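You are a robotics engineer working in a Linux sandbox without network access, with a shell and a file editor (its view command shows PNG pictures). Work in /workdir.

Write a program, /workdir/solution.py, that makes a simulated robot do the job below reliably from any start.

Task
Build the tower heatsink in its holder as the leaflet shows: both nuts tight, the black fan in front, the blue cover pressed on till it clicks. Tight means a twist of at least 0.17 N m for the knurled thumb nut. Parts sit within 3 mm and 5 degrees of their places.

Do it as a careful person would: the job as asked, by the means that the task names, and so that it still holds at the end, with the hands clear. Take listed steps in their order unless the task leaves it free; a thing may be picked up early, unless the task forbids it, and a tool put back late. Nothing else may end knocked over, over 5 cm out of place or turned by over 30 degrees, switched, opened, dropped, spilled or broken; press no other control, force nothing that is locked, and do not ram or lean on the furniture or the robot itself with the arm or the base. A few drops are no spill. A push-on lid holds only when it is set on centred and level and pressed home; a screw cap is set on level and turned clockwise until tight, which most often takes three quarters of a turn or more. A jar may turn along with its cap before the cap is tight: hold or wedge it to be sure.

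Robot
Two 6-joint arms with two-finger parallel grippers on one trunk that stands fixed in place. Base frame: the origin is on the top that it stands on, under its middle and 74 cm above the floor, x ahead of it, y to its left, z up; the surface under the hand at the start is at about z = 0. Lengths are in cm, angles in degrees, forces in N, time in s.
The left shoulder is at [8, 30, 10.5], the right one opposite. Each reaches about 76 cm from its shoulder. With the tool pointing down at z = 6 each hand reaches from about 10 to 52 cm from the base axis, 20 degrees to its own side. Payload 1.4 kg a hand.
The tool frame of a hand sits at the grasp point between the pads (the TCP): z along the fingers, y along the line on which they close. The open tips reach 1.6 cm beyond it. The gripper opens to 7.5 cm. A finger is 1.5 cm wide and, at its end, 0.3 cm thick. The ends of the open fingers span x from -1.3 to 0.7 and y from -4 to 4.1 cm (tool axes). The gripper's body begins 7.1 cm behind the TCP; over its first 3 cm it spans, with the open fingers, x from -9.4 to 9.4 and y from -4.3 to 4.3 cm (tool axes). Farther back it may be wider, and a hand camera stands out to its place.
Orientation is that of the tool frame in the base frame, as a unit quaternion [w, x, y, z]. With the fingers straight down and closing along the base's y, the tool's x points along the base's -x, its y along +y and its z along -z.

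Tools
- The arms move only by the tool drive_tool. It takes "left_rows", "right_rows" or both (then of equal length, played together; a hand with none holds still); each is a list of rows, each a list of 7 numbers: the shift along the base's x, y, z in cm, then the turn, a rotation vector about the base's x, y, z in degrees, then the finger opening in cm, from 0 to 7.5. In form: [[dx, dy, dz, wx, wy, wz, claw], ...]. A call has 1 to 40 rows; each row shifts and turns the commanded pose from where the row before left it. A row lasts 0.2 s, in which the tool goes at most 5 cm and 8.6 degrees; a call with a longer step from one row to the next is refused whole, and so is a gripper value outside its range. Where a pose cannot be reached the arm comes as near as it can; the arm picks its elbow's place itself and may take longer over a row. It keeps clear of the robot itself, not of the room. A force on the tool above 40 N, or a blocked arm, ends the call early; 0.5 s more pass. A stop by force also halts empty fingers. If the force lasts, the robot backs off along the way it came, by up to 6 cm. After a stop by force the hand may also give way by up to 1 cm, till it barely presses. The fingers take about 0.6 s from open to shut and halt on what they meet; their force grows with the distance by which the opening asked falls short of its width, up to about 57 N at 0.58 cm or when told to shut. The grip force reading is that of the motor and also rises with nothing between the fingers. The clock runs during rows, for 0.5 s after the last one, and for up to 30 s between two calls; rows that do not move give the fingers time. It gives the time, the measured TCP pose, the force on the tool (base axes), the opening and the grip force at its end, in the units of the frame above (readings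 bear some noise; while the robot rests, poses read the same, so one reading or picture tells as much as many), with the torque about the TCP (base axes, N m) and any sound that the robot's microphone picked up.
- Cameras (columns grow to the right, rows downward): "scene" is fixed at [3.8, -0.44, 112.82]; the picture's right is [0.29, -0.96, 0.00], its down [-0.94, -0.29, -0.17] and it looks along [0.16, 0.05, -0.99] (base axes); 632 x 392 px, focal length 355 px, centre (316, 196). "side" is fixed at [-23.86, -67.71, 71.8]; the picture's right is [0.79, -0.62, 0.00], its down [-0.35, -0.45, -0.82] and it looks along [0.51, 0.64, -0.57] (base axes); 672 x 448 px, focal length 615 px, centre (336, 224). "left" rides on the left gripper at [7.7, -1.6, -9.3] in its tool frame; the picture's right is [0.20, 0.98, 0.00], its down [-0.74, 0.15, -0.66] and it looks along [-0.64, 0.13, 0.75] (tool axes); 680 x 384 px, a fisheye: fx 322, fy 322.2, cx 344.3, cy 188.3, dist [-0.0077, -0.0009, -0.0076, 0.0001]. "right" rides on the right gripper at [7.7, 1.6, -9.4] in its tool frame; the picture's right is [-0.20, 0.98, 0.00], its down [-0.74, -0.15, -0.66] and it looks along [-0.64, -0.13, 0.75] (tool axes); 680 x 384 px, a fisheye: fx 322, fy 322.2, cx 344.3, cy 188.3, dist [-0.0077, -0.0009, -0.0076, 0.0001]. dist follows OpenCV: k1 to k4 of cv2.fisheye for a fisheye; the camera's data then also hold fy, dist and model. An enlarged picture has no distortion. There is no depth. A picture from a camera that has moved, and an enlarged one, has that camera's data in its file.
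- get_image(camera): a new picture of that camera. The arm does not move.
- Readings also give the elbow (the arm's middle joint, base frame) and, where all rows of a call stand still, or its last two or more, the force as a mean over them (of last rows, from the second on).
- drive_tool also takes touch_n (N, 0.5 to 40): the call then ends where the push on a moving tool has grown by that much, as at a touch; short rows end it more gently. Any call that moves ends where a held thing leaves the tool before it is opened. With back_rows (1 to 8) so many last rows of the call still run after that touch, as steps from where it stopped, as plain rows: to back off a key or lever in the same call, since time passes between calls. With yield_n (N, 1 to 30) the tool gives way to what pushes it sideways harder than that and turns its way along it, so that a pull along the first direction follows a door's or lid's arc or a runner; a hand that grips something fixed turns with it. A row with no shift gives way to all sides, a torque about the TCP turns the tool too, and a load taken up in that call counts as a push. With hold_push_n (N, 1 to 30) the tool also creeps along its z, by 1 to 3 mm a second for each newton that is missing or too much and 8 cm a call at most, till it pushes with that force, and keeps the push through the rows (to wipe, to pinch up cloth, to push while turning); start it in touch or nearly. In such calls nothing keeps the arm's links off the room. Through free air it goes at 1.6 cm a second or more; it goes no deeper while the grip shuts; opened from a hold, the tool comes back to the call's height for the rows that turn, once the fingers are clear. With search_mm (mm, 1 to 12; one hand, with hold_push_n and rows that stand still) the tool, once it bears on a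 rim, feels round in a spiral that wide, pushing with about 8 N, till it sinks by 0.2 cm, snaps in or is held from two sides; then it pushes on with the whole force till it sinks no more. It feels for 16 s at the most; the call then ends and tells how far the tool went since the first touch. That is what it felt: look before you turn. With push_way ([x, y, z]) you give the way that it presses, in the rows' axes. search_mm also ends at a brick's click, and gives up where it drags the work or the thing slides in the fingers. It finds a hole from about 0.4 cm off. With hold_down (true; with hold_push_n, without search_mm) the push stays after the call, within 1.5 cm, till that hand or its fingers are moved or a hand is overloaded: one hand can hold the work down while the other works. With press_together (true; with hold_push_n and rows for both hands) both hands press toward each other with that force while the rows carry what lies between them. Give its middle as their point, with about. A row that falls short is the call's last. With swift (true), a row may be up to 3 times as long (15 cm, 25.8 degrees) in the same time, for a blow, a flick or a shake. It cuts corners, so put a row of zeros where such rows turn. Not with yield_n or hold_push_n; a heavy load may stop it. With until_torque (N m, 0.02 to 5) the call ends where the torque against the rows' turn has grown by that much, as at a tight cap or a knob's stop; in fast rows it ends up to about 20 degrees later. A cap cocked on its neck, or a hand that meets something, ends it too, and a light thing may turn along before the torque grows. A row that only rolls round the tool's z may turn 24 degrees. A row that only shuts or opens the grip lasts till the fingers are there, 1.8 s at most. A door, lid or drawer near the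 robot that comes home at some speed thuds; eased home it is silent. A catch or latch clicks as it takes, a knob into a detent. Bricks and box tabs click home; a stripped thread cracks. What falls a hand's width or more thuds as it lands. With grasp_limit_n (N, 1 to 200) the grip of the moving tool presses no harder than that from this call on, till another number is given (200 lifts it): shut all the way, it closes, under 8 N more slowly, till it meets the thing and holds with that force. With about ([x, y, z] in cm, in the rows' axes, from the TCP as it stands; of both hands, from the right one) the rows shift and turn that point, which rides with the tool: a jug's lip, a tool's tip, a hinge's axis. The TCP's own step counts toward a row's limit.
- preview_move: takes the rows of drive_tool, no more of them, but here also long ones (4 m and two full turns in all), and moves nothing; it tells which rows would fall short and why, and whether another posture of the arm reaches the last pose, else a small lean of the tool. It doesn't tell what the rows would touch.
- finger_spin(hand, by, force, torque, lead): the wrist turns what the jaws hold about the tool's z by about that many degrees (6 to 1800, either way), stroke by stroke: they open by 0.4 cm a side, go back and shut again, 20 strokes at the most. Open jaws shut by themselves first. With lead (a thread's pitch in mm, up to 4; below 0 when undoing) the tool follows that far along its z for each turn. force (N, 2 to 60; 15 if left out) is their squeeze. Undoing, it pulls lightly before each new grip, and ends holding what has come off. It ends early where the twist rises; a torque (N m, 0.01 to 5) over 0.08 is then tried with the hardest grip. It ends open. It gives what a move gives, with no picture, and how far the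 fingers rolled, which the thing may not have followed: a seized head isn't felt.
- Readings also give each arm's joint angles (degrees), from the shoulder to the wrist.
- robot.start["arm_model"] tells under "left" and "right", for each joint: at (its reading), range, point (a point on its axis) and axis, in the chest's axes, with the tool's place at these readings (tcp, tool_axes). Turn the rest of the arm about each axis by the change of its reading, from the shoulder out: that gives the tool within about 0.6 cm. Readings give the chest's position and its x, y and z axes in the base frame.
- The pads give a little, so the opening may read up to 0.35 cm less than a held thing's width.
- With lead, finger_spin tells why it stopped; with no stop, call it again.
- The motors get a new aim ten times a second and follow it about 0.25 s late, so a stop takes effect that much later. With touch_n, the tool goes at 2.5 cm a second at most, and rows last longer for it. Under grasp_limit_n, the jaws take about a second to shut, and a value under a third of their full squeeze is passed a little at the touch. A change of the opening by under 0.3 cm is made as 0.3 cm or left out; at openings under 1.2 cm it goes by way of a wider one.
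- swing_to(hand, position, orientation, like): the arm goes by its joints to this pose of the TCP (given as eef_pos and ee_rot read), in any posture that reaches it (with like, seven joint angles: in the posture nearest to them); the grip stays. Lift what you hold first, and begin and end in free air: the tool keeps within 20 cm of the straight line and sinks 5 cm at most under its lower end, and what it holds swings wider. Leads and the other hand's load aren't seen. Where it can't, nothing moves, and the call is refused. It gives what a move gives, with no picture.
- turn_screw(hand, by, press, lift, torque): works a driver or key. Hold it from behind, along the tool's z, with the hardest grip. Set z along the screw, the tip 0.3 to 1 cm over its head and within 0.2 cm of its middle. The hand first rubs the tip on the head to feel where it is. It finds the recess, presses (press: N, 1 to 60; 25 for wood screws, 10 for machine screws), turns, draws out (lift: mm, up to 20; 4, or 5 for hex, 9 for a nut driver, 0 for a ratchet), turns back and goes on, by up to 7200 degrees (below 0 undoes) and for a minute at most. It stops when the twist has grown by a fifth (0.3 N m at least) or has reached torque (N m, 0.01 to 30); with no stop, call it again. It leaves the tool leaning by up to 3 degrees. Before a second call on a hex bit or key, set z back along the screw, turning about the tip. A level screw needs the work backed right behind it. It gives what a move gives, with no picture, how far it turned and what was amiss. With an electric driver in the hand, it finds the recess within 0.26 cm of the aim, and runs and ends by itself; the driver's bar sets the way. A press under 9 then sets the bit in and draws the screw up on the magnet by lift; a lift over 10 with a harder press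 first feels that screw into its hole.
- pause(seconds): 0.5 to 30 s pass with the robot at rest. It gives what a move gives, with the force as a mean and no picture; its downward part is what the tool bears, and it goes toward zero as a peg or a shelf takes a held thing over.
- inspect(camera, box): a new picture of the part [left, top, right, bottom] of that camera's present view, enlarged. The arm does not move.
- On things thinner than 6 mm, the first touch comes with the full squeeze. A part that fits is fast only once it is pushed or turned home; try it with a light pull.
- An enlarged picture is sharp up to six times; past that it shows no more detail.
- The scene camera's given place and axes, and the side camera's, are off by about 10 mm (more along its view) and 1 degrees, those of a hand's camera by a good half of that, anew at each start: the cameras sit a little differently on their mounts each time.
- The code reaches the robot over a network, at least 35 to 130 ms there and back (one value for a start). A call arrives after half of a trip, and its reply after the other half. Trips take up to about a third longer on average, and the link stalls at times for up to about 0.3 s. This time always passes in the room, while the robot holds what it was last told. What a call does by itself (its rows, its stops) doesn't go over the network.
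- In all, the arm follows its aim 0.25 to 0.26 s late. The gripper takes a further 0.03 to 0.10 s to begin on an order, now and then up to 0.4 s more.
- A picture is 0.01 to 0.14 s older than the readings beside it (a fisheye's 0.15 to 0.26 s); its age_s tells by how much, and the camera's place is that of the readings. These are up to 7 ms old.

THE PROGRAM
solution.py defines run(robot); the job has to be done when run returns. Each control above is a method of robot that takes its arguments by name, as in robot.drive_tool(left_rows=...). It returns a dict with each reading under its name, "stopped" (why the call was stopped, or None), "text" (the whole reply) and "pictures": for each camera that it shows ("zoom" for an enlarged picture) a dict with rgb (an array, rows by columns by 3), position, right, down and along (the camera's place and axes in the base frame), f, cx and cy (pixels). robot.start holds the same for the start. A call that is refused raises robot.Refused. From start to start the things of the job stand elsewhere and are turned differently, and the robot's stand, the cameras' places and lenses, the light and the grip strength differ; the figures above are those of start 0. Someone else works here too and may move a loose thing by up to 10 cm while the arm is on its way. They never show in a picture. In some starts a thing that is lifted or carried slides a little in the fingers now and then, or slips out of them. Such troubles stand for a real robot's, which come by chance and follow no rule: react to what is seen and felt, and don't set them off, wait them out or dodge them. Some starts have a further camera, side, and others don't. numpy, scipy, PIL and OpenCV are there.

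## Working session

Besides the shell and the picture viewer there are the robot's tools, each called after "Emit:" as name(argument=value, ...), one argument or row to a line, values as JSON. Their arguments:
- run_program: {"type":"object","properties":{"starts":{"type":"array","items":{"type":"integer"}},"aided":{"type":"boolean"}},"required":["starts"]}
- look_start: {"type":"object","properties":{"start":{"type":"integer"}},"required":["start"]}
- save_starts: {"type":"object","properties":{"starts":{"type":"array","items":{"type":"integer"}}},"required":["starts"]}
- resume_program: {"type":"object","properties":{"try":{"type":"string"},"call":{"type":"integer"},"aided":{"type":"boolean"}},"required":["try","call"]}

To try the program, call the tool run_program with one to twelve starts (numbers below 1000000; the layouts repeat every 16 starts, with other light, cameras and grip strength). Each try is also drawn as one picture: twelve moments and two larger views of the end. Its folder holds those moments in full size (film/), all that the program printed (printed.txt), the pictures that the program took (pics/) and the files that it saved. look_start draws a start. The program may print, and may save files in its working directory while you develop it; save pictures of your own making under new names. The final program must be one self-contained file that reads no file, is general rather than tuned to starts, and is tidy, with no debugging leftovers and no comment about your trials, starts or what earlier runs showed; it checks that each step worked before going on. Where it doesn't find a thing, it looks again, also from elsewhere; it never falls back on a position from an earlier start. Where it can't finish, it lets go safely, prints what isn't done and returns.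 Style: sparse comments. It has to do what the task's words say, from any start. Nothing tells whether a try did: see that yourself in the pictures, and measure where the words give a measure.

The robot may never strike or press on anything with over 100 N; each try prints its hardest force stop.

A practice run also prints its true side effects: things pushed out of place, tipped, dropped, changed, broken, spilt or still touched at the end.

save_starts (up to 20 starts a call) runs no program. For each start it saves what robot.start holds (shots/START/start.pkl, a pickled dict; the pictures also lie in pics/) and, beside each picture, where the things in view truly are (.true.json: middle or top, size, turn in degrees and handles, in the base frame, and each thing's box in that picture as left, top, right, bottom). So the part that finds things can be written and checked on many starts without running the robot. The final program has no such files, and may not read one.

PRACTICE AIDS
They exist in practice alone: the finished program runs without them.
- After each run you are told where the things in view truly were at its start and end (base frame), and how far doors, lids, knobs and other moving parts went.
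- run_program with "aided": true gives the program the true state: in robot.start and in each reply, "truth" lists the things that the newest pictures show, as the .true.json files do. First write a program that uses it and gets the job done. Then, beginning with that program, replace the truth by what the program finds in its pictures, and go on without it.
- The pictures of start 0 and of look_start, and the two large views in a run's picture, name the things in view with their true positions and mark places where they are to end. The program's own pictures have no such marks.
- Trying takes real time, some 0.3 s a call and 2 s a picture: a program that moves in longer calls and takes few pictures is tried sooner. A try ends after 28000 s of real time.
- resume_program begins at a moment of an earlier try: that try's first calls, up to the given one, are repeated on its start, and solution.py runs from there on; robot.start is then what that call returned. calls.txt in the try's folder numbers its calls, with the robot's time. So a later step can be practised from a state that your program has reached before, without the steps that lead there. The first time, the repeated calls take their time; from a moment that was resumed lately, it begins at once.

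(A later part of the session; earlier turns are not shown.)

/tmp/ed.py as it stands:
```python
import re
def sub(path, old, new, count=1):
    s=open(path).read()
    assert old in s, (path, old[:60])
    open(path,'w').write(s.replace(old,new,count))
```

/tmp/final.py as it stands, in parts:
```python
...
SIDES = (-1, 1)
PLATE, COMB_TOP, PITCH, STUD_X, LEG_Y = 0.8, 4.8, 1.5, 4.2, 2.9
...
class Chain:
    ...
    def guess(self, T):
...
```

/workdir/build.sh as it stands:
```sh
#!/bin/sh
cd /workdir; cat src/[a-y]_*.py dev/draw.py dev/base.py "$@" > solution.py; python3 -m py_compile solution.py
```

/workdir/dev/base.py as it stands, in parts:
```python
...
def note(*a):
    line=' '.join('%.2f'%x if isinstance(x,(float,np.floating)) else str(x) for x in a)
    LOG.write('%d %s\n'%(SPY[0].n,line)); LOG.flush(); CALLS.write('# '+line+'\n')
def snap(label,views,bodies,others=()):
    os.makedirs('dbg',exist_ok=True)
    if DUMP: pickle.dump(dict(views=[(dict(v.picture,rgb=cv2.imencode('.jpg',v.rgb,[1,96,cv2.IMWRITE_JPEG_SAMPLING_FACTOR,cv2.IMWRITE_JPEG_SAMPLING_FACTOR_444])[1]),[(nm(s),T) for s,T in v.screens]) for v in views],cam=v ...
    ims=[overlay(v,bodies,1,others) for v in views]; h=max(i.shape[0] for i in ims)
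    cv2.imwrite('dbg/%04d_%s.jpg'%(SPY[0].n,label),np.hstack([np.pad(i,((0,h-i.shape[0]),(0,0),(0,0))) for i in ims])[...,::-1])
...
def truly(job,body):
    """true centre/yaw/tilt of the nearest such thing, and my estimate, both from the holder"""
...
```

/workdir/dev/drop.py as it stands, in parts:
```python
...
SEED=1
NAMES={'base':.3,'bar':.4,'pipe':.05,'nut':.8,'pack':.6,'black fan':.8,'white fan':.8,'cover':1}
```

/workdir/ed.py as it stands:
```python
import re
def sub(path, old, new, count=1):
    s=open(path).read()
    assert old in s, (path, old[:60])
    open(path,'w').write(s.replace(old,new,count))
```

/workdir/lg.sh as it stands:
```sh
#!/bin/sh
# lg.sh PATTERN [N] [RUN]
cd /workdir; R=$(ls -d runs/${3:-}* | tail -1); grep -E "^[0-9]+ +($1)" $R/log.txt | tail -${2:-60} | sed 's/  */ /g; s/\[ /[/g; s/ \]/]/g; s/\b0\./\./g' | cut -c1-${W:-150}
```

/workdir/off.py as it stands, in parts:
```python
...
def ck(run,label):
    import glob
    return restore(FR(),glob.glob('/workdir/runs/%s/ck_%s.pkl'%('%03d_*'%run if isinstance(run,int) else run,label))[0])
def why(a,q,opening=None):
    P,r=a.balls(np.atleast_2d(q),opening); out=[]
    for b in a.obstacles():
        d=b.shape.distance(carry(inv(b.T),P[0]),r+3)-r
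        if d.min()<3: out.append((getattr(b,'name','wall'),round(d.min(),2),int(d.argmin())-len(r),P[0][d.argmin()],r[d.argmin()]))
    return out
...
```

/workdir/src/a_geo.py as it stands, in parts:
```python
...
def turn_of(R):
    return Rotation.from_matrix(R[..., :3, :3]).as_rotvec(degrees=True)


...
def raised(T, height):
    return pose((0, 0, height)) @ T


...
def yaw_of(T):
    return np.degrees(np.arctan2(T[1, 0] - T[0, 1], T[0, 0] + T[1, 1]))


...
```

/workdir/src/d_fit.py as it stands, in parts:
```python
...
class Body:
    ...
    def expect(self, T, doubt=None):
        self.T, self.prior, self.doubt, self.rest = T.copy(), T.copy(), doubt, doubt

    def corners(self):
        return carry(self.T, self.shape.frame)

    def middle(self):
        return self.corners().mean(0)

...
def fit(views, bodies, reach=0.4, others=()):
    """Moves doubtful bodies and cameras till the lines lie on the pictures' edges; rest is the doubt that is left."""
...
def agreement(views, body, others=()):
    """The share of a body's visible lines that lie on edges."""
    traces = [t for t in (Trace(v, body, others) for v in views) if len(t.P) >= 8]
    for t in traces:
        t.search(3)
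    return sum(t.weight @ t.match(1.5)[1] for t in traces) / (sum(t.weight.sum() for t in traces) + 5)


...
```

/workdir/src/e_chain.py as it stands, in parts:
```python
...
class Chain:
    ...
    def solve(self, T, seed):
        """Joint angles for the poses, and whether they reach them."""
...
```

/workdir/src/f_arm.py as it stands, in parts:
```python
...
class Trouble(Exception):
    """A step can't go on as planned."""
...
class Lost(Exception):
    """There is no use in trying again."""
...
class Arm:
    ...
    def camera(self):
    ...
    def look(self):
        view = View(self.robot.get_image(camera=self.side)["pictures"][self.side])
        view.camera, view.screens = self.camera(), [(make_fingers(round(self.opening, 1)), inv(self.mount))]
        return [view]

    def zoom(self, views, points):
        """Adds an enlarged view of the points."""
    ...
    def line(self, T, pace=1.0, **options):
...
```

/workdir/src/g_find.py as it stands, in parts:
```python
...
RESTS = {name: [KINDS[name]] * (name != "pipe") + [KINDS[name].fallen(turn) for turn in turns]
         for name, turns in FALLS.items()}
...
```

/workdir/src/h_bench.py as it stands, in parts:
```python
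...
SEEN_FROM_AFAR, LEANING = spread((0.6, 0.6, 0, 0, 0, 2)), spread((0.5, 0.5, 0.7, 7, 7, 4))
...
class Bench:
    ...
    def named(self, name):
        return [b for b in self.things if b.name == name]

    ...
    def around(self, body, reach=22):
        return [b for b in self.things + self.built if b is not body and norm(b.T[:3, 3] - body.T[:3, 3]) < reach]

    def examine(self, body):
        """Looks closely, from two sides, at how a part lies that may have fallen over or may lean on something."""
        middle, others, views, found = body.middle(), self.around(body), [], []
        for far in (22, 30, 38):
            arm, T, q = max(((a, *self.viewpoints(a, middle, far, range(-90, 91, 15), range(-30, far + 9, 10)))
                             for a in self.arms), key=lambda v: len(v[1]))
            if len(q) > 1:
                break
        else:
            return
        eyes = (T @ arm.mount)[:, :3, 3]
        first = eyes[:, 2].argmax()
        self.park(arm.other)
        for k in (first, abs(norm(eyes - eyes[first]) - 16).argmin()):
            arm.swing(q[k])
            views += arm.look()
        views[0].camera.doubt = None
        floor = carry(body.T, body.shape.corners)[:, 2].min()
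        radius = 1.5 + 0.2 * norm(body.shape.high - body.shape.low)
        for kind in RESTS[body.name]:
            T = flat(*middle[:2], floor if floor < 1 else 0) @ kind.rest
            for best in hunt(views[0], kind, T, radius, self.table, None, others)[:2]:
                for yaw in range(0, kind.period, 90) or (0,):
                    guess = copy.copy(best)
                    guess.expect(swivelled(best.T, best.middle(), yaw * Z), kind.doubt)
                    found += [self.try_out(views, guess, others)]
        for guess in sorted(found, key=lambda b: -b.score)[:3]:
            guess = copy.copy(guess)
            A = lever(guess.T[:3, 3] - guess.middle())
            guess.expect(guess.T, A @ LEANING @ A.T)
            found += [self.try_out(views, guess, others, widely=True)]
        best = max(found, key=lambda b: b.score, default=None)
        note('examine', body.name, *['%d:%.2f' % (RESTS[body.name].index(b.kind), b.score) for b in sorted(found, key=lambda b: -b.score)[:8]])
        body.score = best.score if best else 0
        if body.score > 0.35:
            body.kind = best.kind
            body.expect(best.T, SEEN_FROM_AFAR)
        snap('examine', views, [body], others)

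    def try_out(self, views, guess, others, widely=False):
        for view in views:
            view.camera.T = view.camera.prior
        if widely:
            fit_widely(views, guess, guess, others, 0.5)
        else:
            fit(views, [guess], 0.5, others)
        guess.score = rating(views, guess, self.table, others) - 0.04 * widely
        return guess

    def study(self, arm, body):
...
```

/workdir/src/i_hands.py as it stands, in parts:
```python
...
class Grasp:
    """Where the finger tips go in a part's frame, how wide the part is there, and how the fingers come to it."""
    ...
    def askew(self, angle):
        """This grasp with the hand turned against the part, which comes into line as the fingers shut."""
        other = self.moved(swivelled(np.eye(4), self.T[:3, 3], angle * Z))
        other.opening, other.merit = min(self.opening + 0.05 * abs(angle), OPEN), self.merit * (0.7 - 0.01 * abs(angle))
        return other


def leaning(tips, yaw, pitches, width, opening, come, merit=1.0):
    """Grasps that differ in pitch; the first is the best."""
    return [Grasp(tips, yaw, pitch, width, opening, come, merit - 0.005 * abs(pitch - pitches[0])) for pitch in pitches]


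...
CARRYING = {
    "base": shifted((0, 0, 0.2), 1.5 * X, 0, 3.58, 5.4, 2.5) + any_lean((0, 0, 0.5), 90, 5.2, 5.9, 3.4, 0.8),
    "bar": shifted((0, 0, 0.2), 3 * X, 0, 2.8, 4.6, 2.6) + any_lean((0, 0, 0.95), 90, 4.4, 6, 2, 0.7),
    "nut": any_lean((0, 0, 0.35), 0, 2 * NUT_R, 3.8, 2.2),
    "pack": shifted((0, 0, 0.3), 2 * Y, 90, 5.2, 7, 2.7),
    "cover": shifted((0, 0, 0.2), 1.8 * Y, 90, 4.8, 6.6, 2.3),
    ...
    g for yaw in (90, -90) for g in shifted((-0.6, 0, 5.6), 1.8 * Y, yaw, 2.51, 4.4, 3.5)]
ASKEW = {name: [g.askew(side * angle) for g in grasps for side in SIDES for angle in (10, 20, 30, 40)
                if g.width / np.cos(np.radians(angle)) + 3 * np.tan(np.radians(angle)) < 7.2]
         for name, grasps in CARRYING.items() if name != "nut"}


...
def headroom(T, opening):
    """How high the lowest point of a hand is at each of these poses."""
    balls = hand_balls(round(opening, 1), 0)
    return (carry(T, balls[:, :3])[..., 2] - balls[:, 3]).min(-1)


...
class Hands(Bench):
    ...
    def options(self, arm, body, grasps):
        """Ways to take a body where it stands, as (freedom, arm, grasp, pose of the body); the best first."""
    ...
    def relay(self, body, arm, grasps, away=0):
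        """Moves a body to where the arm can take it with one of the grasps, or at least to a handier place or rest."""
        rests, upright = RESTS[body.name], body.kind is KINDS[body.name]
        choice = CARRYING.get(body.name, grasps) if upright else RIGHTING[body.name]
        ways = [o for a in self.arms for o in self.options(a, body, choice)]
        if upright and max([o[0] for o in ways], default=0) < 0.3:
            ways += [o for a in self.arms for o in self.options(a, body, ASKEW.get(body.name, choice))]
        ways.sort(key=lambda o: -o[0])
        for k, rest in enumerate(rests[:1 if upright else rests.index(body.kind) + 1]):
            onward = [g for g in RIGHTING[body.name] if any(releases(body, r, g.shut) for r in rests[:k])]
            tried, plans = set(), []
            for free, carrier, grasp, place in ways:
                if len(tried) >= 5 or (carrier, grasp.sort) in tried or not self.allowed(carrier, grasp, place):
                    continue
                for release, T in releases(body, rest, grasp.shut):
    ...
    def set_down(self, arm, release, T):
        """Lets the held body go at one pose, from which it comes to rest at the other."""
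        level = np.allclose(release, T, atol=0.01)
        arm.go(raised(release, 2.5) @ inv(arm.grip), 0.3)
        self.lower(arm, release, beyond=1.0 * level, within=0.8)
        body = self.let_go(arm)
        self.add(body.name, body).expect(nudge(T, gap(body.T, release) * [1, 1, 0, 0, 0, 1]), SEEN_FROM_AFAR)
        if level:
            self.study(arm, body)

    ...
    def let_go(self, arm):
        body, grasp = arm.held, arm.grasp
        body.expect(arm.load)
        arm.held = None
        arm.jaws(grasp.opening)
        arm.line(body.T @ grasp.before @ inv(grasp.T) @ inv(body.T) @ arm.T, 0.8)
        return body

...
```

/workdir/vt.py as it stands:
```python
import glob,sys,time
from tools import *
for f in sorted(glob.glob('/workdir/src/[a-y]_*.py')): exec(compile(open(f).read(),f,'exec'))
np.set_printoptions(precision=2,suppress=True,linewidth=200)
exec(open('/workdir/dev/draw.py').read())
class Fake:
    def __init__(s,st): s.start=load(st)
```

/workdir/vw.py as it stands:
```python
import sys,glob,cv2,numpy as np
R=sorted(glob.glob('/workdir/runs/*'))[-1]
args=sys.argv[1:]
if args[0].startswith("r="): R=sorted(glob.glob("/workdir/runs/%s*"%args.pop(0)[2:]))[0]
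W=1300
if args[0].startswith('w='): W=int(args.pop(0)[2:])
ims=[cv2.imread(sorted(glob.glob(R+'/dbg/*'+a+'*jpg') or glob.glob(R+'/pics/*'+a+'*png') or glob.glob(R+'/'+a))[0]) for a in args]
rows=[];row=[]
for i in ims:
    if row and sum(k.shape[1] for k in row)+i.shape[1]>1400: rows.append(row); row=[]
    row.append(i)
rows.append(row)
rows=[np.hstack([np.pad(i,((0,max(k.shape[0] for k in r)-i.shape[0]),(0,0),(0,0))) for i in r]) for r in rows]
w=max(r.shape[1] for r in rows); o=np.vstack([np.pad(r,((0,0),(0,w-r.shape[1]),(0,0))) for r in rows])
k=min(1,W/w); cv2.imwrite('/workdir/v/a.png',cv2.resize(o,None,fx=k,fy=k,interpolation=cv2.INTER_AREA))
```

View /workdir/v/a.png

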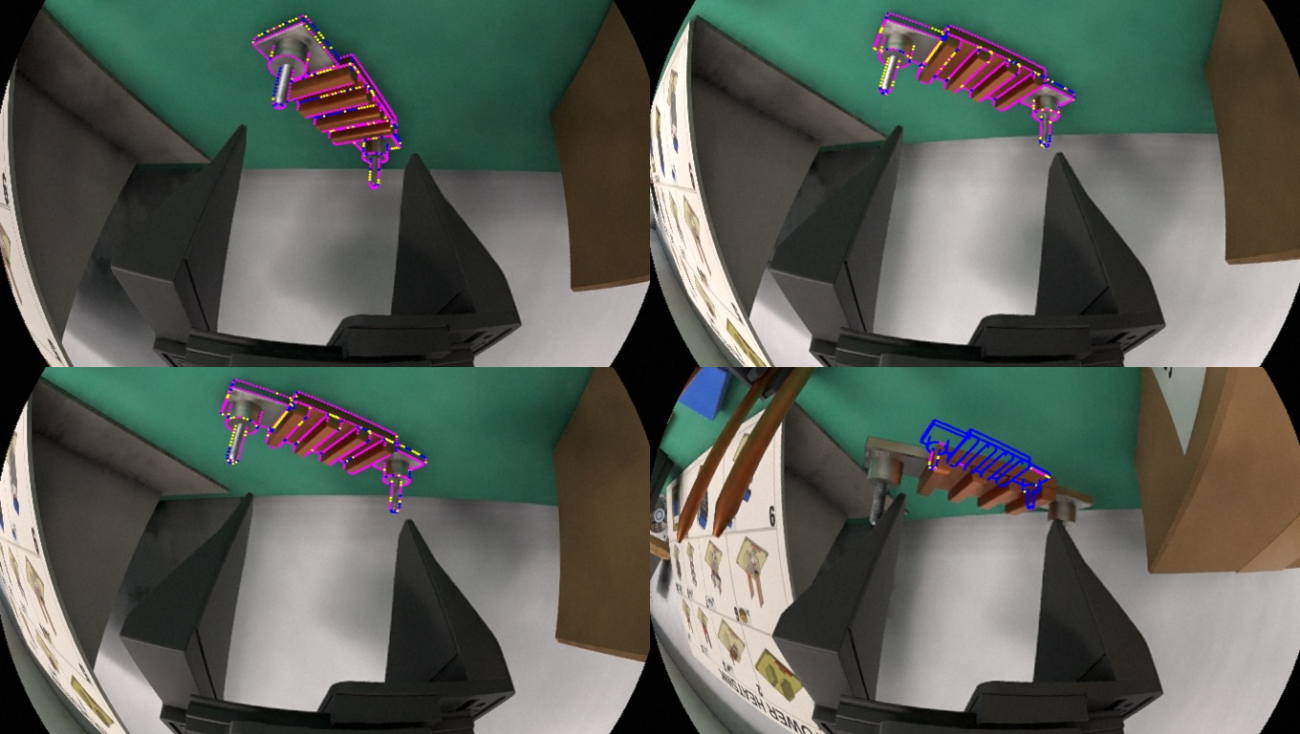

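```bash
cd /workdir; W=900 ./lg.sh "\[\(" 1 058_start49 | grep -o "('base[^)]*)[^)]*)"; sed -n 73,82p src/c_parts.py; ls runs/058_start51/dbg | awk -F_ '$1>=375 && $1<=492' | grep jpg | tr '\n' ' '; python3 - <<'EOF'
import cv2,glob,numpy as np
R='/workdir/runs/058_start51/dbg/'
ims=[]
for n in ['0380_examine','0463_examine','0468_study','0473_grip','0360_study','0365_grip']:
    i=cv2.imread(R+n+'.jpg'); print(n,i.shape)
EOF
python3 vw.py r=058_start51 0360_study 0468_study 0365_grip 0473_grip
```

```text
('base', array([61.69, 25.43]), 17)
def make_nut():
    s = Shape(0.08)
    s.rod((0, 0, 0.25), (0, 0, NUT_H), NUT_R, ends=(True, True))
    s.rod((0, 0, 0), (0, 0, 0.25), 0.8, ends=(True, False))
    s.circle((0, 0, NUT_H), 0.28, weight=2)
    return s.done()


def make_pack():
    s = Shape(0.15)
0380_examine.jpg 0384_study.jpg 0386_study.jpg 0391_grip.jpg 0399_examine.jpg 0403_study.jpg 0405_study.jpg 0414_grip.jpg 0424_examine.jpg 0428_study.jpg 0430_study.jpg 0435_grip.jpg 0443_examine.jpg 0446_study.jpg 0448_study.jpg 0453_grip.jpg 0463_examine.jpg 0466_study.jpg 0468_study.jpg 0473_grip.jpg 0481_fix.jpg 0481_grip.jpg 0380_examine (384, 1360, 3)
0463_examine (384, 1360, 3)
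0468_study (384, 680, 3)
0473_grip (384, 680, 3)
0360_study (384, 680, 3)
0365_grip (384, 680, 3)
```

View /workdir/v/a.png

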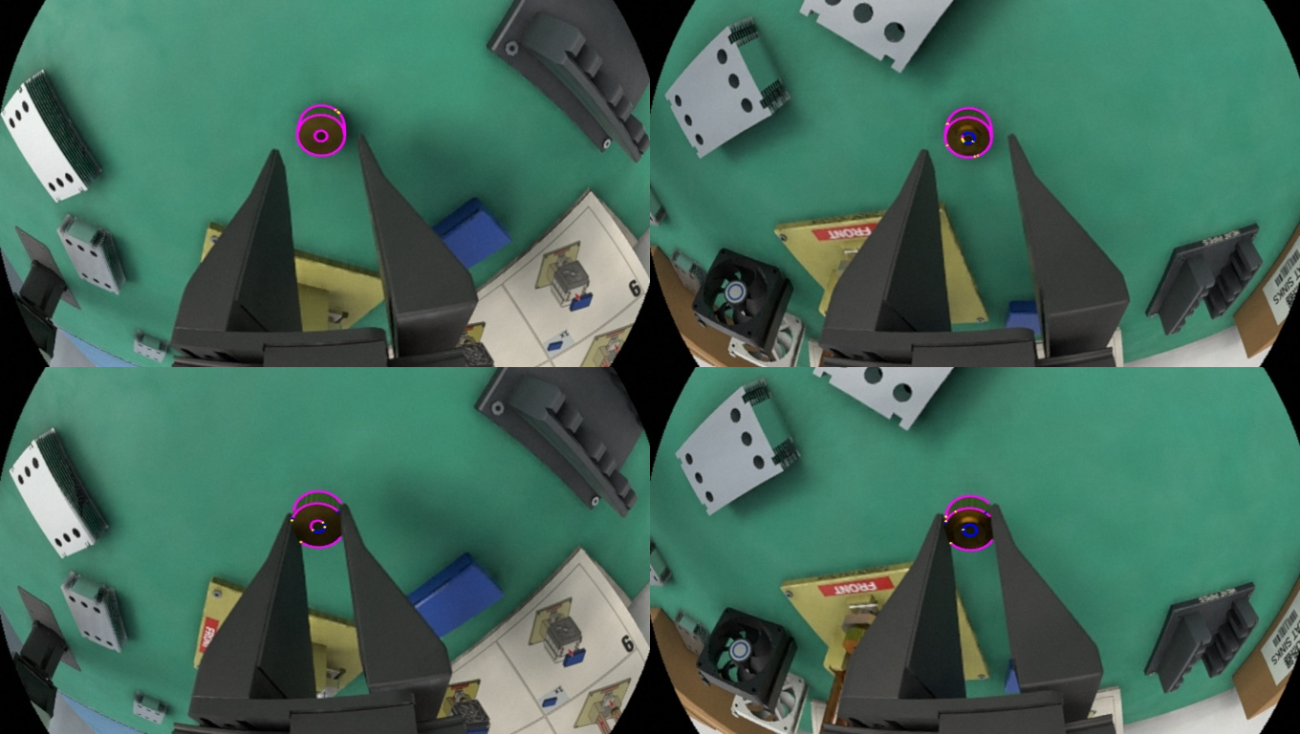

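```bash
cd /workdir; cat dev/base.py dev/draw.py | cut -c1-220; cat dev/t.py; ls dev; cat off.py | cut -c1-200 | head -40
```

```text
import pickle, os, time
np.set_printoptions(precision=2,suppress=True,linewidth=200)
class Spy:
    def __init__(s,r,n=0): s.r=r; s.n=n; s.start=r.start; s.Refused=r.Refused; s.truth={}; s.t=0
    def __getattr__(s,k):
        f=getattr(s.r,k)
        def g(**kw):
            s.n+=1; out=f(**kw); s.t=out.get('t',s.t)
            if out.get('truth'): s.truth=out['truth']
            if k not in('get_image','inspect','preview_move'):
                h='left' if 'left_rows' in kw or kw.get('hand')=='left' else 'right'; rows=np.array(kw.get(h+'_rows',[[0]*7]))
                extra=[l for l in out['text'].split('\n') if any(w in l.lower() for w in('short','search','slid'))]
                if out.get('heard'): LOG.write('%d HEARD %s\n'%(s.n,out['heard'])); extra.append(out['heard'])
                if out.get('stopped') and not kw.get('touch_n') and not kw.get('until_torque'): LOG.write('%d STOP %s\n'%(s.n,out['stopped'][:150]))
                CALLS.write('%d %s t%.0f %s n%d d%s c%.2f %s -> p%s F%s M%s o%.2f g%.0f %s %s\n'%(s.n,k[:5],s.t,h[0],len(rows),rows[:,:6].sum(0),rows[-1,6],{a:b for a,b in kw.items() if 'rows' not in a} or '',np.array(ou
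            return out
        return g
CALLS=open('moves.txt','w'); LOG=open('log.txt','w'); SPY=[None]; T0=time.time()
def note(*a):
    line=' '.join('%.2f'%x if isinstance(x,(float,np.floating)) else str(x) for x in a)
    LOG.write('%d %s\n'%(SPY[0].n,line)); LOG.flush(); CALLS.write('# '+line+'\n')
def snap(label,views,bodies,others=()):
    os.makedirs('dbg',exist_ok=True)
    if DUMP: pickle.dump(dict(views=[(dict(v.picture,rgb=cv2.imencode('.jpg',v.rgb,[1,96,cv2.IMWRITE_JPEG_SAMPLING_FACTOR,cv2.IMWRITE_JPEG_SAMPLING_FACTOR_444])[1]),[(nm(s),T) for s,T in v.screens]) for v in views],cam=v
    ims=[overlay(v,bodies,1,others) for v in views]; h=max(i.shape[0] for i in ims)
    cv2.imwrite('dbg/%04d_%s.jpg'%(SPY[0].n,label),np.hstack([np.pad(i,((0,h-i.shape[0]),(0,0),(0,0))) for i in ims])[...,::-1])
class P(pickle.Pickler):
    def persistent_id(s,o):
        if isinstance(o,Spy): return 'robot'
        for k,v in SHAPES.items():
            if o is v: return k
    def reducer_override(s,o):
        if isinstance(o,type) and o.__name__ in globals() and globals()[o.__name__] is o and o.__module__==P.__module__: return (eval,('__import__("builtins").G["%s"]'%o.__name__,))
        return NotImplemented
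class U(pickle.Unpickler):
    def persistent_load(s,k): return SPY[0] if k=='robot' else SHAPES[k]
import builtins; builtins.G=globals()
def keep(job,label):
    P(open('ck_%s.pkl'%label,'wb')).dump((SPY[0].n,job.robot.start,job)); note('CHECKPOINT',label,'t=%.0f real=%.0f cpu=%.0f rss=%d'%(SPY[0].t,time.time()-T0,time.process_time(),__import__('resource').getrusage(0).ru_max
def restore(robot,path):
    SPY[0]=Spy(robot); n,start,job=U(open(path,'rb')).load(); SPY[0].n=n; SPY[0].start=start; return job
TRUE={'base':'copper base','pipe':'heat pipe','bar':'clamp bar','nut':'thumb nut','pack':'fin pack','cover':'top cover','black fan':'fan','white fan':'fan'}
def truly(job,body):
    """true centre/yaw/tilt of the nearest such thing, and my estimate, both from the holder"""
    tr=SPY[0].truth
    if not tr or body is None: return ''
    if isinstance(tr,dict): tr=tr.get('things',tr)
    h=job.holder.T; H=np.array([32,-5.5,0] if h[0,3]<34.7 else [37,-10.5,0])
    T=next((a.T@a.grip for a in job.arms if a.held is body),body.T); T=inv(h)@T
    c=carry(T,(body.shape.low+body.shape.high)/2)
    ts=[t for t in tr if TRUE[body.name] in t['name']]
    if not ts: return 'unseen'
    t=min(ts,key=lambda t:norm(t['centre']-H-c))
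    return 'TRUE %s yaw %s tilt %s | mine %s %.1f %.1f'%(t['centre']-H,t['yaw'],t['tilt'],c,wrap(yaw_of(T)-90,180),tilt_of(T))
DUMP=True
def nm(s): return next((k for k,v in SHAPES.items() if v is s),None) or round(2*(s.lines[:,1].max(initial=0)-FINGER[-1,4]),1)
def overlay(view,bodies,s=1,others=(),crop=None):
    o=cv2.resize(view.rgb,None,fx=s,fy=s,interpolation=cv2.INTER_CUBIC) if s!=1 else view.rgb.copy()
    U=[]
    for b in bodies:
        t=Trace(view,b,[*bodies,*others])
        if len(t.P)<2: continue
        t.search(3); m,w=t.match(1.5); U.append(t.u)
        for u,k in zip(t.u,w):
            cv2.circle(o,tuple(((u*s-.5)*16).astype(int).tolist()),12,(255,0,255) if k>.3 else (255,255,0) if k>.1 else (0,0,255),-1,cv2.LINE_AA,4)
    if crop and U:
        u=U[-1]*s; lo=np.maximum(u.min(0)-crop,0).astype(int); hi=(u.max(0)+crop).astype(int); o=o[lo[1]:hi[1],lo[0]:hi[0]]
    return o
def fitsize(o,n):
    k=n/max(o.shape[:2]); return cv2.resize(o,None,fx=k,fy=k,interpolation=cv2.INTER_AREA if k<1 else cv2.INTER_CUBIC)

def tilt_of(T):
    return np.degrees(np.arccos(np.clip(T[2, 2], -1, 1)))
base.py
draw.py
drop.py
park.py
probe.py
t.py
t2.py
t3.py
t4.py
t5.py
exec(open("/workdir/vt.py").read())
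import os
os.makedirs('/tmp/off',exist_ok=True); _d=os.getcwd(); os.chdir('/tmp/off'); exec(open('/workdir/dev/base.py').read()); os.chdir(_d)
class FR:
    start=None; Refused=Exception
def note(*a): print(*['%.2f'%x if isinstance(x,(float,np.floating)) else x for x in a])
G=builtins.G; G['note']=note
def ck(run,label):
    import glob
    return restore(FR(),glob.glob('/workdir/runs/%s/ck_%s.pkl'%('%03d_*'%run if isinstance(run,int) else run,label))[0])
def why(a,q,opening=None):
    P,r=a.balls(np.atleast_2d(q),opening); out=[]
    for b in a.obstacles():
        d=b.shape.distance(carry(inv(b.T),P[0]),r+3)-r
        if d.min()<3: out.append((getattr(b,'name','wall'),round(d.min(),2),int(d.argmin())-len(r),P[0][d.argmin()],r[d.argmin()]))
    return out
def shp(n): return SHAPES[n] if isinstance(n,str) else make_fingers(n)
def dump(path):
    d=pickle.load(open(path,'rb')); cam=Body(None,d['cam'],spread((.5,.5,.5,2,2,2))); vs=[]
    for p,sc in d['views']:
        v=View(dict(p,rgb=cv2.imdecode(p['rgb'],1)),cam); v.screens=[(shp(n),T) for n,T in sc]; vs.append(v)
    def B(n,T): b=Body(shp(n),T); b.name=n; return b
    d['views']=vs; d['bodies']=[B(*x) for x in d['bodies']]; d['others']=[B(*x) for x in d['others']]; return d
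def pfit(make,p,free,cases,reach=(6,4,3,2.5,2.5),sig=.3):
    """cases: (views, body, others, mover); make(p)->Shape"""
    p=dict(p); p0=dict(p)
    for r in reach:
        S=make(p); D={k:make({**p,k:p[k]+.004}) for k in free}
        H=np.eye(len(free))/sig**2; g=np.array([(p0[k]-p[k])/sig**2 for k in free]); sc=[]
        for views,body,others,mover in cases:
            body.shape=S; fit(views,[body],r*.02,others); sc.append(agreement(views,body,others))
            Js=[];ws=[];ms=[]
            for v in views:
                t=Trace(v,body,others)
                if len(t.P)<8: continue
                t.search(r); m,w=t.match(r*.5); sl=t.slopes(); eye=carry(inv(body.T),v.camera.T[:3,3]); cols=[]
                for k in free:
                    P=D[k].edges(eye)[0]
                    if len(P)!=len(S.edges(eye)[0]): print('count',k); cols.append(0*m); continue
                    d=(P[t.index]-t.P)/.004; d[norm(d)>5]=0; cols.append((sl*(d@body.T[:3,:3].T)).sum(1))
```

```bash
cd /workdir; python3 - <<'EOF'
import cv2,glob,numpy as np,pickle
exec(open('off.py').read())
R='/workdir/runs/058_start51/'
print(sorted(glob.glob(R+'pics/*'))[-200:][::20])
EOF
grep -n "^4[56][0-9] " runs/058_start51/moves.txt | cut -c1-150
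```

```text
['/workdir/runs/058_start51/pics/018_left.json', '/workdir/runs/058_start51/pics/046_right.json', '/workdir/runs/058_start51/pics/092_left.json', '/workdir/runs/058_start51/pics/137_left.json', '/workdir/runs/058_start51/pics/183_zoom.json', '/workdir/runs/058_start51/pics/232_right.json', '/workdir/runs/058_start51/pics/273_zoom.json', '/workdir/runs/058_start51/pics/420_zoom.json', '/workdir/runs/058_start51/pics/452_left.json', '/workdir/runs/058_start51/pics/497_left.json']
586:450 drive t950 l n8 d[-0.01 -0.01 -2.5  -0.   -0.   -0.  ] c2.80 {'touch_n': 12} -> p[29.01  2.05  2.2 ] F[0.23 0.17 1.06] M[ 0.03 -0.02 -0.04] o2
588:451 drive t951 l n2 d[0. 0. 0. 0. 0. 0.] c0.00  -> p[28.97  2.05  2.2 ] F[-0.92  0.87  0.71] M[-0.03  0.   -0.02] o1.25 g53  
590:452 drive t953 l n7 d[0.02 0.01 3.49 0.   0.   0.  ] c0.00  -> p[29.03  2.03  5.36] F[ 0.54  0.14 -1.24] M[-0.02 -0.01 -0.03] o1.25 g53  
594:454 drive t962 l n40 d[ -3.19  -2.23  -1.88 -71.78  32.71 163.62] c0.00  -> p[25.74 -0.01  3.51] F[ 0.6 -1.7 -0.4] M[ 0.03  0.01 -0.01] o1.25 g52 
595:455 drive t963 l n1 d[0. 0. 0. 0. 0. 0.] c0.00  -> p[25.74 -0.01  3.5 ] F[ 0.77 -0.92 -0.67] M[ 0.01 -0.02  0.  ] o1.25 g54  
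596:456 drive t966 l n11 d[-0.01 -0.01 -2.48 -0.01 -0.01 -0.  ] c0.00 {'touch_n': 8} -> p[25.83 -0.06  0.98] F[-0.22  0.05  0.66] M[0.02 0.   0.01] o1
598:457 drive t967 l n2 d[0. 0. 0. 0. 0. 0.] c2.80  -> p[25.83 -0.07  1.01] F[ 0.23 -0.39  0.1 ] M[ 0.08 -0.04 -0.03] o2.74 g0  
599:458 drive t969 l n6 d[-1.01  1.86  1.23  0.38  0.43 -0.15] c2.80  -> p[24.99  1.58  2.42] F[-0.26 -0.63 -0.96] M[-0.03  0.01  0.03] o2.74 g0  
600:459 drive t975 l n24 d[-18.81  51.79  15.66  35.29  30.97  70.  ] c2.80  -> p[ 6.15 53.23 18.1 ] F[-0.26 -1.19 -0.88] M[ 0.03 -0.01  0.  ] o2.74 g
601:460 drive t983 r n35 d[ 23.09  48.5   -2.58 -23.04  22.55 232.78] c3.80  -> p[28.77 -4.79 15.49] F[-0.74 -1.55 -0.76] M[0.03 0.   0.  ] o3.84 g0  
602:462 drive t986 r n12 d[ -5.42  -5.1   -0.31  30.59  13.44 -57.83] c3.80  -> p[ 23.64 -10.04  15.14] F[0.7  0.99 0.93] M[-0.04 -0.02  0.01] o3.84 g
605:464 drive t994 r n14 d[ -2.62   9.94  -2.45 -19.71  18.71 -82.97] c3.80  -> p[20.91 -0.01 12.69] F[-1.3  -1.84 -1.05] M[0.02 0.01 0.03] o3.84 g0  
606:465 drive t995 r n2 d[0. 0. 0. 0. 0. 0.] c3.40  -> p[20.9  -0.   12.58] F[0.25 0.26 0.  ] M[-0.02  0.02  0.02] o3.43 g0  
609:467 drive t997 r n6 d[ 3.85 -0.62 -8.52 -0.13  0.08  0.01] c3.40  -> p[24.97 -0.68  4.27] F[0.02 0.43 0.43] M[ 0.03  0.04 -0.03] o3.43 g0  
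611:469 drive t999 r n3 d[ 0.17 -0.08 -0.04 -0.02 -0.01 -0.  ] c3.40  -> p[25.02 -0.7   4.17] F[-0.81 -0.8   0.1 ] M[ 0.01 -0.01 -0.03] o3.43 g0  
```

```bash
cd /workdir; for r in runs/04[89]* runs/05*; do grep -H "relay base" $r/log.txt | cut -c1-120; done | head -20; cat > /tmp/e.py <<'EOF'
exec(open('/workdir/off.py').read())
j=ck('058_start49','step00'); b=j.named('base')[0]; print(b.T[:3,3],yaw_of(b.T),j.left.errors)
for nm_,gs in (('carry',CARRYING['base']),('askew',ASKEW['base'])):
    for o in j.options(j.left,b,gs)[:6]:
        T=o[3]@o[2].T; q,room=j.left.solve(T); print(nm_,round(o[0],2),o[2].yaw,o[2].pitch,o[2].opening,T[:3,3],q[0],room,why(j.left,q[0],o[2].opening)[:3])
for p in (20,30,40,50):
    g=Grasp((0,0,.2),0,p,3.58,5.4,2.5*Z); T=b.T@g.T; q,room=j.left.solve(T); print(p,q[0],room,headroom(T[None],5.4),[w[:3] for w in why(j.left,q[0],5.4)])
EOF
python3 /tmp/e.py; cat src/e_chain.py | sed -n 1,62p | grep -n "room\|range" ; grep -n "def tool_at" -A6 src/a_geo.py
```

```text
runs/048_start30/log.txt:42 relay base left 1.05 0 [ 14.   -12.55   0.  ] [0. 0. 0.] True 0 20
runs/048_start31/log.txt:42 relay base left 0.92 0 [19.45  3.82  0.  ] [  -0.   -0. -120.] True 0 45
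runs/053_start31/log.txt:42 relay base left 0.92 0 [19.45  3.82  0.  ] [  -0.   -0. -120.] True 0 45
runs/053_start33/log.txt:42 relay base left 0.34 0 [14.    3.82  0.  ] [  -0.   -0. -150.] False 0 40
runs/055_start46/log.txt:44 relay base left 1.05 0 [ 16.73 -12.55   0.  ] [0. 0. 0.] True 0 20
runs/055_start47/log.txt:42 relay base left 0.92 0 [18.09  3.82  0.  ] [  -0.   -0. -120.] True 0 45
runs/056_start1/log.txt:42 relay base left 0.40 0 [14.    3.82  0.  ] [  -0.   -0. -150.] False 0 30
runs/057_start1/log.txt:42 relay base left 0.40 0 [14.    3.82  0.  ] [  -0.   -0. -150.] False 0 30
runs/058_start49/log.txt:42 relay base left 0.30 0 [31.73  7.09  0.  ] [0. 0. 0.] False 0 30
runs/058_start49/log.txt:53 relay base left 0.28 0 [31.73  7.09  0.  ] [0. 0. 0.] False 0 40
runs/058_start49/log.txt:56 relay base left 0.38 0 [31.73  7.09  0.  ] [  0.   0. 180.] False 90 35
runs/058_start49/log.txt:67 relay base left 0.37 0 [31.73  7.09  0.  ] [  0.   0. 180.] False 90 40
runs/058_start49/log.txt:82 relay base left 0.24 0 [31.73  7.09  0.  ] [  0.   0. 180.] False 90 30
runs/058_start52/log.txt:96 relay base right 1.05 0 [14.    0.55  0.  ] [  0.   0. 120.] True 0 20
[61.69 25.43 -0.  ] 16.875723624931663 [-0.    0.55 -0.15 -1.39  1.4   1.4  -0.1   0.   -0.16 -2.64  1.53 -0.    0.54 -0.53  0.    0.04  0.01 -0.02 -0.07  0.07 -0.   -0.   -0.01  0.02 -0.02 -0.01  0.02]
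askew 0.28 0 30 7.4 [61.09 25.25  1.72] [  4.68  61.2   39.44  52.29  78.91 -17.27] [35.71] [('rack', np.float64(2.75), -9, array([47.89, 28.76,  6.74]), np.float64(2.0)), ('base', np.float64(0.34), -211, array([63.54, 28.22,  0.73]), np.float64(0.0)), ('wall', np.float64(0.7), -208, array([62.81, 28.85,  0.2 ]), np.float64(0.0))]
askew 0.28 0 35 7.4 [60.99 25.22  1.7 ] [  4.23  53.48  55.78  38.86  77.33 -16.78] [49.14] [('rack', np.float64(2.58), -9, array([47.43, 28.88,  5.52]), np.float64(2.0)), ('base', np.float64(0.29), -211, array([63.52, 28.16,  0.81]), np.float64(0.0)), ('wall', np.float64(0.7), -208, array([62.83, 28.77,  0.2 ]), np.float64(0.0))]
askew 0.27 0 40 7.4 [60.89 25.19  1.67] [  3.78  48.35  67.36  27.56  75.77 -16.13] [60.44] [('rack', np.float64(2.66), -9, array([47.08, 28.96,  4.26]), np.float64(2.0)), ('base', np.float64(0.24), -211, array([63.49, 28.1 ,  0.89]), np.float64(0.0)), ('wall', np.float64(0.7), -208, array([62.85, 28.69,  0.2 ]), np.float64(0.0))]
askew 0.26 0 45 7.4 [60.8  25.16  1.63] [  3.31  44.59  76.77  17.01  74.23 -15.33] [70.99] [('rack', np.float64(2.24), -9, array([46.83, 29.  ,  2.97]), np.float64(2.0)), ('base', np.float64(0.2), -211, array([63.46, 28.05,  0.96]), np.float64(0.0)), ('wall', np.float64(0.7), -208, array([62.87, 28.61,  0.2 ]), np.float64(0.0))]
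askew 0.25 0 30 6.9 [61.09 25.25  1.72] [ 5.49 59.77 42.33 49.78 84.21 -7.78] [38.22] [('rack', np.float64(1.1), -9, array([47.48, 26.41,  6.74]), np.float64(2.0)), ('base', np.float64(0.59), -207, array([63.05, 28.33,  1.15]), np.float64(0.0)), ('pipe', np.float64(0.9), -9, array([47.48, 26.41,  6.74]), np.float64(2.0))]
askew 0.24 0 40 5.9 [62.33 25.62  1.67] [  9.81  56.54  51.42  39.83 110.64  28.59] [48.17] [('leaflet', np.float64(2.0), -9, array([50.56, 17.47,  4.26]), np.float64(2.0)), ('rack', np.float64(0.91), -9, array([50.56, 17.47,  4.26]), np.float64(2.0)), ('base', np.float64(0.89), -373, array([64.81, 23.57,  1.32]), np.float64(0.0))]
20 [ 6.58 73.21 15.   73.39 95.82 20.83] [-99.] [0.2] [('rack', np.float64(1.98), -9), ('base', np.float64(-0.03), -373), ('pipe', np.float64(1.75), -4), ('pipe', np.float64(2.45), -9), ('pipe', np.float64(0.39), -9), ('wall', np.float64(-0.0), -208), ('wall', np.float64(2.38), -1)]
30 [  7.92  62.75  36.24  55.01 100.14  20.63] [32.99] [0.2] [('rack', np.float64(0.56), -9), ('base', np.float64(0.91), -207), ('pipe', np.float64(0.59), -9), ('wall', np.float64(0.7), -374), ('wall', np.float64(2.68), -304), ('wall', np.float64(1.47), -1)]
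40 [  9.35  49.45  64.99  30.29 104.57  19.58] [57.71] [0.2] [('rack', np.float64(-0.9), -9), ('base', np.float64(0.91), -209), ('pipe', np.float64(2.93), -9), ('pipe', np.float64(-0.18), -9), ('wall', np.float64(0.7), -208), ('wall', np.float64(-0.25), -1)]
50 [ 10.81  42.9   82.36   9.96 108.97  17.64] [69.03] [-0.34] [('rack', np.float64(-1.04), -9), ('base', np.float64(0.91), -209), ('pipe', np.float64(2.53), -9), ('pipe', np.float64(-1.33), -9), ('wall', np.float64(0.16), -9), ('wall', np.float64(-0.91), -1)]
17:        self.at, self.range, points, axes = (np.array(model[k])[JOINTS] for k in ("at", "range", "point", "axis"))
49:        busy = np.arange(len(T))
50:        for _ in range(25):
59:        return q, ~np.isin(np.arange(len(T)), busy)
61:    def room(self, q):
62:        return np.minimum(q - self.range[:, 0], self.range[:, 1] - q).min(-1)
62:def tool_at(p, yaw=0.0, pitch=0.0):
63-    """Fingers down with the camera toward -x, leant by pitch toward the camera, then turned by yaw."""
64-    return flat(*p, yaw) @ pose(turn=(0, -pitch, 0)) @ np.diag([-1.0, 1, -1, 1])
65-
66-
67-def spread(slack, axes=None):
68-    """Covariance of a pose that may be off by slack along and about the given axes."""
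```

```bash
cd /workdir; cat > /tmp/p.py <<'EOF'
exec(open('/workdir/ed.py').read())
sub('src/i_hands.py','''ASKEW = {name: [g.askew(side * angle) for g in grasps for side in SIDES for angle in (10, 20, 30, 40)
                if g.width / np.cos(np.radians(angle)) + 3 * np.tan(np.radians(angle)) < 7.2]
         for name, grasps in CARRYING.items() if name != "nut"}
''','''MAKESHIFT = {name: [g.askew(side * angle) for g in grasps for side in SIDES for angle in (10, 20, 30, 40)
                    if g.width / np.cos(np.radians(angle)) + 3 * np.tan(np.radians(angle)) < 7.2]
             for name, grasps in CARRYING.items() if name != "nut"}
# The base is too heavy to come into line, but its studs can be taken from any side.
MAKESHIFT["base"] = [g for yaw in range(0, 360, 15)
                     for g in leaning((-STUD_X, 0, 1.5), yaw, (30, 45, 15, 0, -15), 0.49, 2.4, 2.4 * Z, 0.7)]
''')
sub('src/i_hands.py','ASKEW.get','MAKESHIFT.get')
sub('src/h_bench.py','''        middle, others, views, found = body.middle(), self.around(body), [], []
''','''        middle, others, views, enlarged, found = body.middle(), self.around(body), [], [], []
''')
sub('src/h_bench.py','''            views += arm.look()
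        views[0].camera.doubt = None
''','''            shots = arm.look()
            arm.zoom(shots, body.corners())
            views, enlarged = views + shots[:1], enlarged + shots[1:]
        views[0].camera.doubt = None
''')
sub('src/h_bench.py','''        best = max(found, key=lambda b: b.score, default=None)
        note('examine', body.name, *['%d:%.2f' % (RESTS[body.name].index(b.kind), b.score) for b in sorted(found, key=lambda b: -b.score)[:8]])
        body.score = best.score if best else 0
        if body.score > 0.35:
            body.kind = best.kind
            body.expect(best.T, SEEN_FROM_AFAR)
        snap('examine', views, [body], others)
''','''        note('examine', body.name, *['%d:%.2f' % (RESTS[body.name].index(b.kind), b.score) for b in sorted(found, key=lambda b: -b.score)[:8]])
        body.score = max((b.score for b in found), default=0)

        def fine(guess):
            for view in views:
                view.camera.T = view.camera.prior
            fit(enlarged, [guess], 0.2, others)
            note('fine', RESTS[body.name].index(guess.kind), guess.score, agreement(enlarged, guess, others), turn_of(guess.T))
            return guess.score + agreement(enlarged, guess, others)

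        if body.score > 0.35:
            best = max((b for b in found if b.score > body.score - 0.1), key=fine)
            body.kind = best.kind
            body.expect(best.T, SEEN_FROM_AFAR)
            note('chosen', RESTS[body.name].index(best.kind), turn_of(best.T), truly(self, body))
        snap('examine', views + enlarged, [body], others)
''')
sub('src/j_steps.py','''        self.let_go(arm)
        raise Lost("the nut doesn't get tight")
''','''        if arm.line(raised(arm.T, 2), 0.3, touch_n=8):
            self.let_go(arm)
            raise Lost("the nut doesn't get tight")
        nut = arm.held
        self.set_down(arm, *nut.home)
        self.examine(nut)
        raise Trouble("the nut doesn't catch on its thread")
''')
EOF
python3 /tmp/p.py; grep -h "tighten" runs/05[3-58]*/log.txt | awk '{print $1,$3}' | sort -k2 -n | awk '{print $2}' | uniq -c | awk '{printf "%s(%s) ",$2,$1}'; grep -n "pickle.dump" dev/base.py | cut -c150-500; cat > /tmp/e.py <<'EOF'
exec(open('/workdir/off.py').read())
j=ck('058_start49','step00'); b=j.named('base')[0]; print(b.T[:3,3],yaw_of(b.T))
for nm_,gs in (('mk',MAKESHIFT['base']),):
    for o in j.options(j.left,b,gs)[:10]:
        T=o[3]@o[2].T; q,room=j.left.solve(T); print(nm_,round(o[0],2),o[2].yaw,o[2].pitch,o[2].opening,T[:3,3],q[0],room,[w[:3] for w in why(j.left,q[0],o[2].opening)])
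EOF
./build.sh dev/t.py; python3 /tmp/e.py
```

```text
360.00(20) 406.00(19) 960.00(20) 1360.00(13) 1364.00(14) 1428.00(44) 1936.00(14) 2112.00(20) 2160.00(9) 2176.00(10) 2184.00(36) 2200.00(23) 2204.00(30) 2214.00(11) 2220.00(13) 2232.00(7) 2236.00(23) 2240.00(22) 2256.00(4) 2262.00(10) 2268.00(13) 2304.00(21) 2350.00(44) 2352.00(19) 2400.00(15) 2408.00(6) 2444.00(10) 2538.00(4) 2576.00(15) G_FACTOR_444])[1]),[(nm(s),T) for s,T in v.screens]) for v in views],cam=views[0].camera.T,prior=views[0].camera.prior,doubt=views[0].camera.doubt,bodies=[(nm(b.shape),b.T) for b in bodies],others=[(nm(b.shape),b.T) for b in others],truth=SPY[0].truth),open('dbg/%04d_%s.pkl'%(SPY[0].n,label),'wb'))
[61.69 25.43 -0.  ] 16.875723624931663
mk 0.7 300 30 2.4 [57.21 24.64  3.02] [  4.16  51.17  54.63  51.66  69.66 -36.2 ] [36.34] [('carton', np.float64(1.98), -9), ('base', np.float64(0.64), -375), ('wall', np.float64(2.0), -208), ('wall', np.float64(0.13), -1)]
mk 0.7 315 30 2.4 [57.12 24.51  3.02] [  5.46  47.67  61.38  44.52  76.89 -21.04] [43.48] [('base', np.float64(0.57), -209), ('wall', np.float64(2.0), -208), ('wall', np.float64(-0.41), -1)]
mk 0.62 315 45 2.4 [56.85 24.65  2.93] [  3.35  35.74  88.56  15.06  70.85 -19.11] [68.85] [('base', np.float64(0.57), -209), ('pipe', np.float64(2.28), -45), ('wall', np.float64(2.0), -208), ('wall', np.float64(0.15), -1)]
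mk 0.62 135 45 2.4 [64.89 27.09  2.93] [  0.27  56.29  52.19  31.69  68.81 -21.54] [50.19] [('carton', np.float64(2.27), -9), ('base', np.float64(0.57), -209), ('wall', np.float64(2.0), -208), ('wall', np.float64(1.46), -138), ('wall', np.float64(0.85), -1)]
mk 0.62 150 45 2.4 [64.8  26.86  2.93] [ 2.79 52.8  59.22 25.13 80.83 -8.39] [57.22] [('rack', np.float64(1.91), -9), ('base', np.float64(0.59), -209), ('wall', np.float64(2.0), -208), ('wall', np.float64(2.33), -138), ('wall', np.float64(0.38), -1)]
mk 0.62 180 45 2.4 [64.82 26.38  2.93] [  8.04  55.4   53.81  30.35 105.43  17.13] [51.81] [('rack', np.float64(2.01), -9), ('base', np.float64(0.57), -209), ('wall', np.float64(2.0), -374), ('wall', np.float64(2.1), -304), ('wall', np.float64(0.61), -1)]
mk 0.62 195 45 2.4 [64.92 26.16  2.93] [ 10.23  63.35  37.61  44.25 116.38  31.49] [35.61] [('leaflet', np.float64(1.51), -9), ('base', np.float64(0.59), -209), ('wall', np.float64(2.0), -374), ('wall', np.float64(1.26), -304), ('wall', np.float64(1.44), -1)]
mk 0.59 300 45 2.4 [56.99 24.85  2.93] [  0.81  39.68  80.9   24.53  59.64 -33.84] [57.64] [('carton', np.float64(1.2), -9), ('base', np.float64(0.59), -375), ('wall', np.float64(2.0), -208), ('wall', np.float64(-0.41), -1)]
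mk 0.38 165 45 2.4 [64.78 26.62  2.93] [ 5.47 52.54 59.69 24.74 93.3   4.17] [57.69] [('rack', np.float64(0.86), -9), ('base', np.float64(0.59), -375), ('pipe', np.float64(1.6), -9), ('wall', np.float64(2.0), -208), ('wall', np.float64(0.3), -1)]
```

```bash
cd /workdir; cat > /tmp/p.py <<'EOF'
exec(open('/workdir/ed.py').read())
sub('src/h_bench.py','fit(enlarged, [guess], 0.2, others)','fit(views + enlarged, [guess], 0.3, others)')
sub('dev/drop.py',"""SEED=1
NAMES={'base':.3,'bar':.4,'pipe':.05,'nut':.8,'pack':.6,'black fan':.8,'white fan':.8,'cover':1}""","""SEED=2
NAMES={'base':0,'bar':.6,'pipe':0,'nut':1,'pack':.4,'black fan':.6,'white fan':.6,'cover':1}""")
EOF
python3 /tmp/p.py; ./build.sh dev/drop.py; cat sum2.sh; df -h /workdir | tail -1
```

```text
#!/bin/sh
# compact summary of drop tests
cd /workdir; for r in runs/$1_*; do echo "== $r $(cat $r/printed.txt | cut -c1-100 | tr '\n' ';')"; grep -E "^[0-9]+ +(TROUBLE|STOP|slipped|find|GAVE|relay|examine)" $r/log.txt | grep -v "slipped out\|left the tool\|find [a-z ]*$" | sed 's/np.float64//g; s/array//g; s/\(relay [a-z ]* [0-9.]* [0-9]\) .*/\1/; s/\(examine\) [a-z ]* \([0-9]:[0-9.]*\).*/=\2/; s/TROUBLE test drop/\nDROP/; s/slipped at//; s/find [a-z ]*/f/; s/\([0-9]\.[0-9][0-9]\)[0-9]*/\1/g; s/\([1-9][0-9]*\)\.[0-9]*/\1/g; s/[][(),]//g; s/  */ /g; s/\b0\./\./g; s/stopped in row [0-9]* //; s/the readings.*//' | cut -c1-60 | sed 's/^[0-9]* \([=f0-9 -]\)/\1/' | uniq | tr '\n' ';' | sed 's/;*\([0-9]*\) ;DROP/\n \1 DROP/g'; echo; done
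/dev/vda        252G   19G   63G  24% /
```

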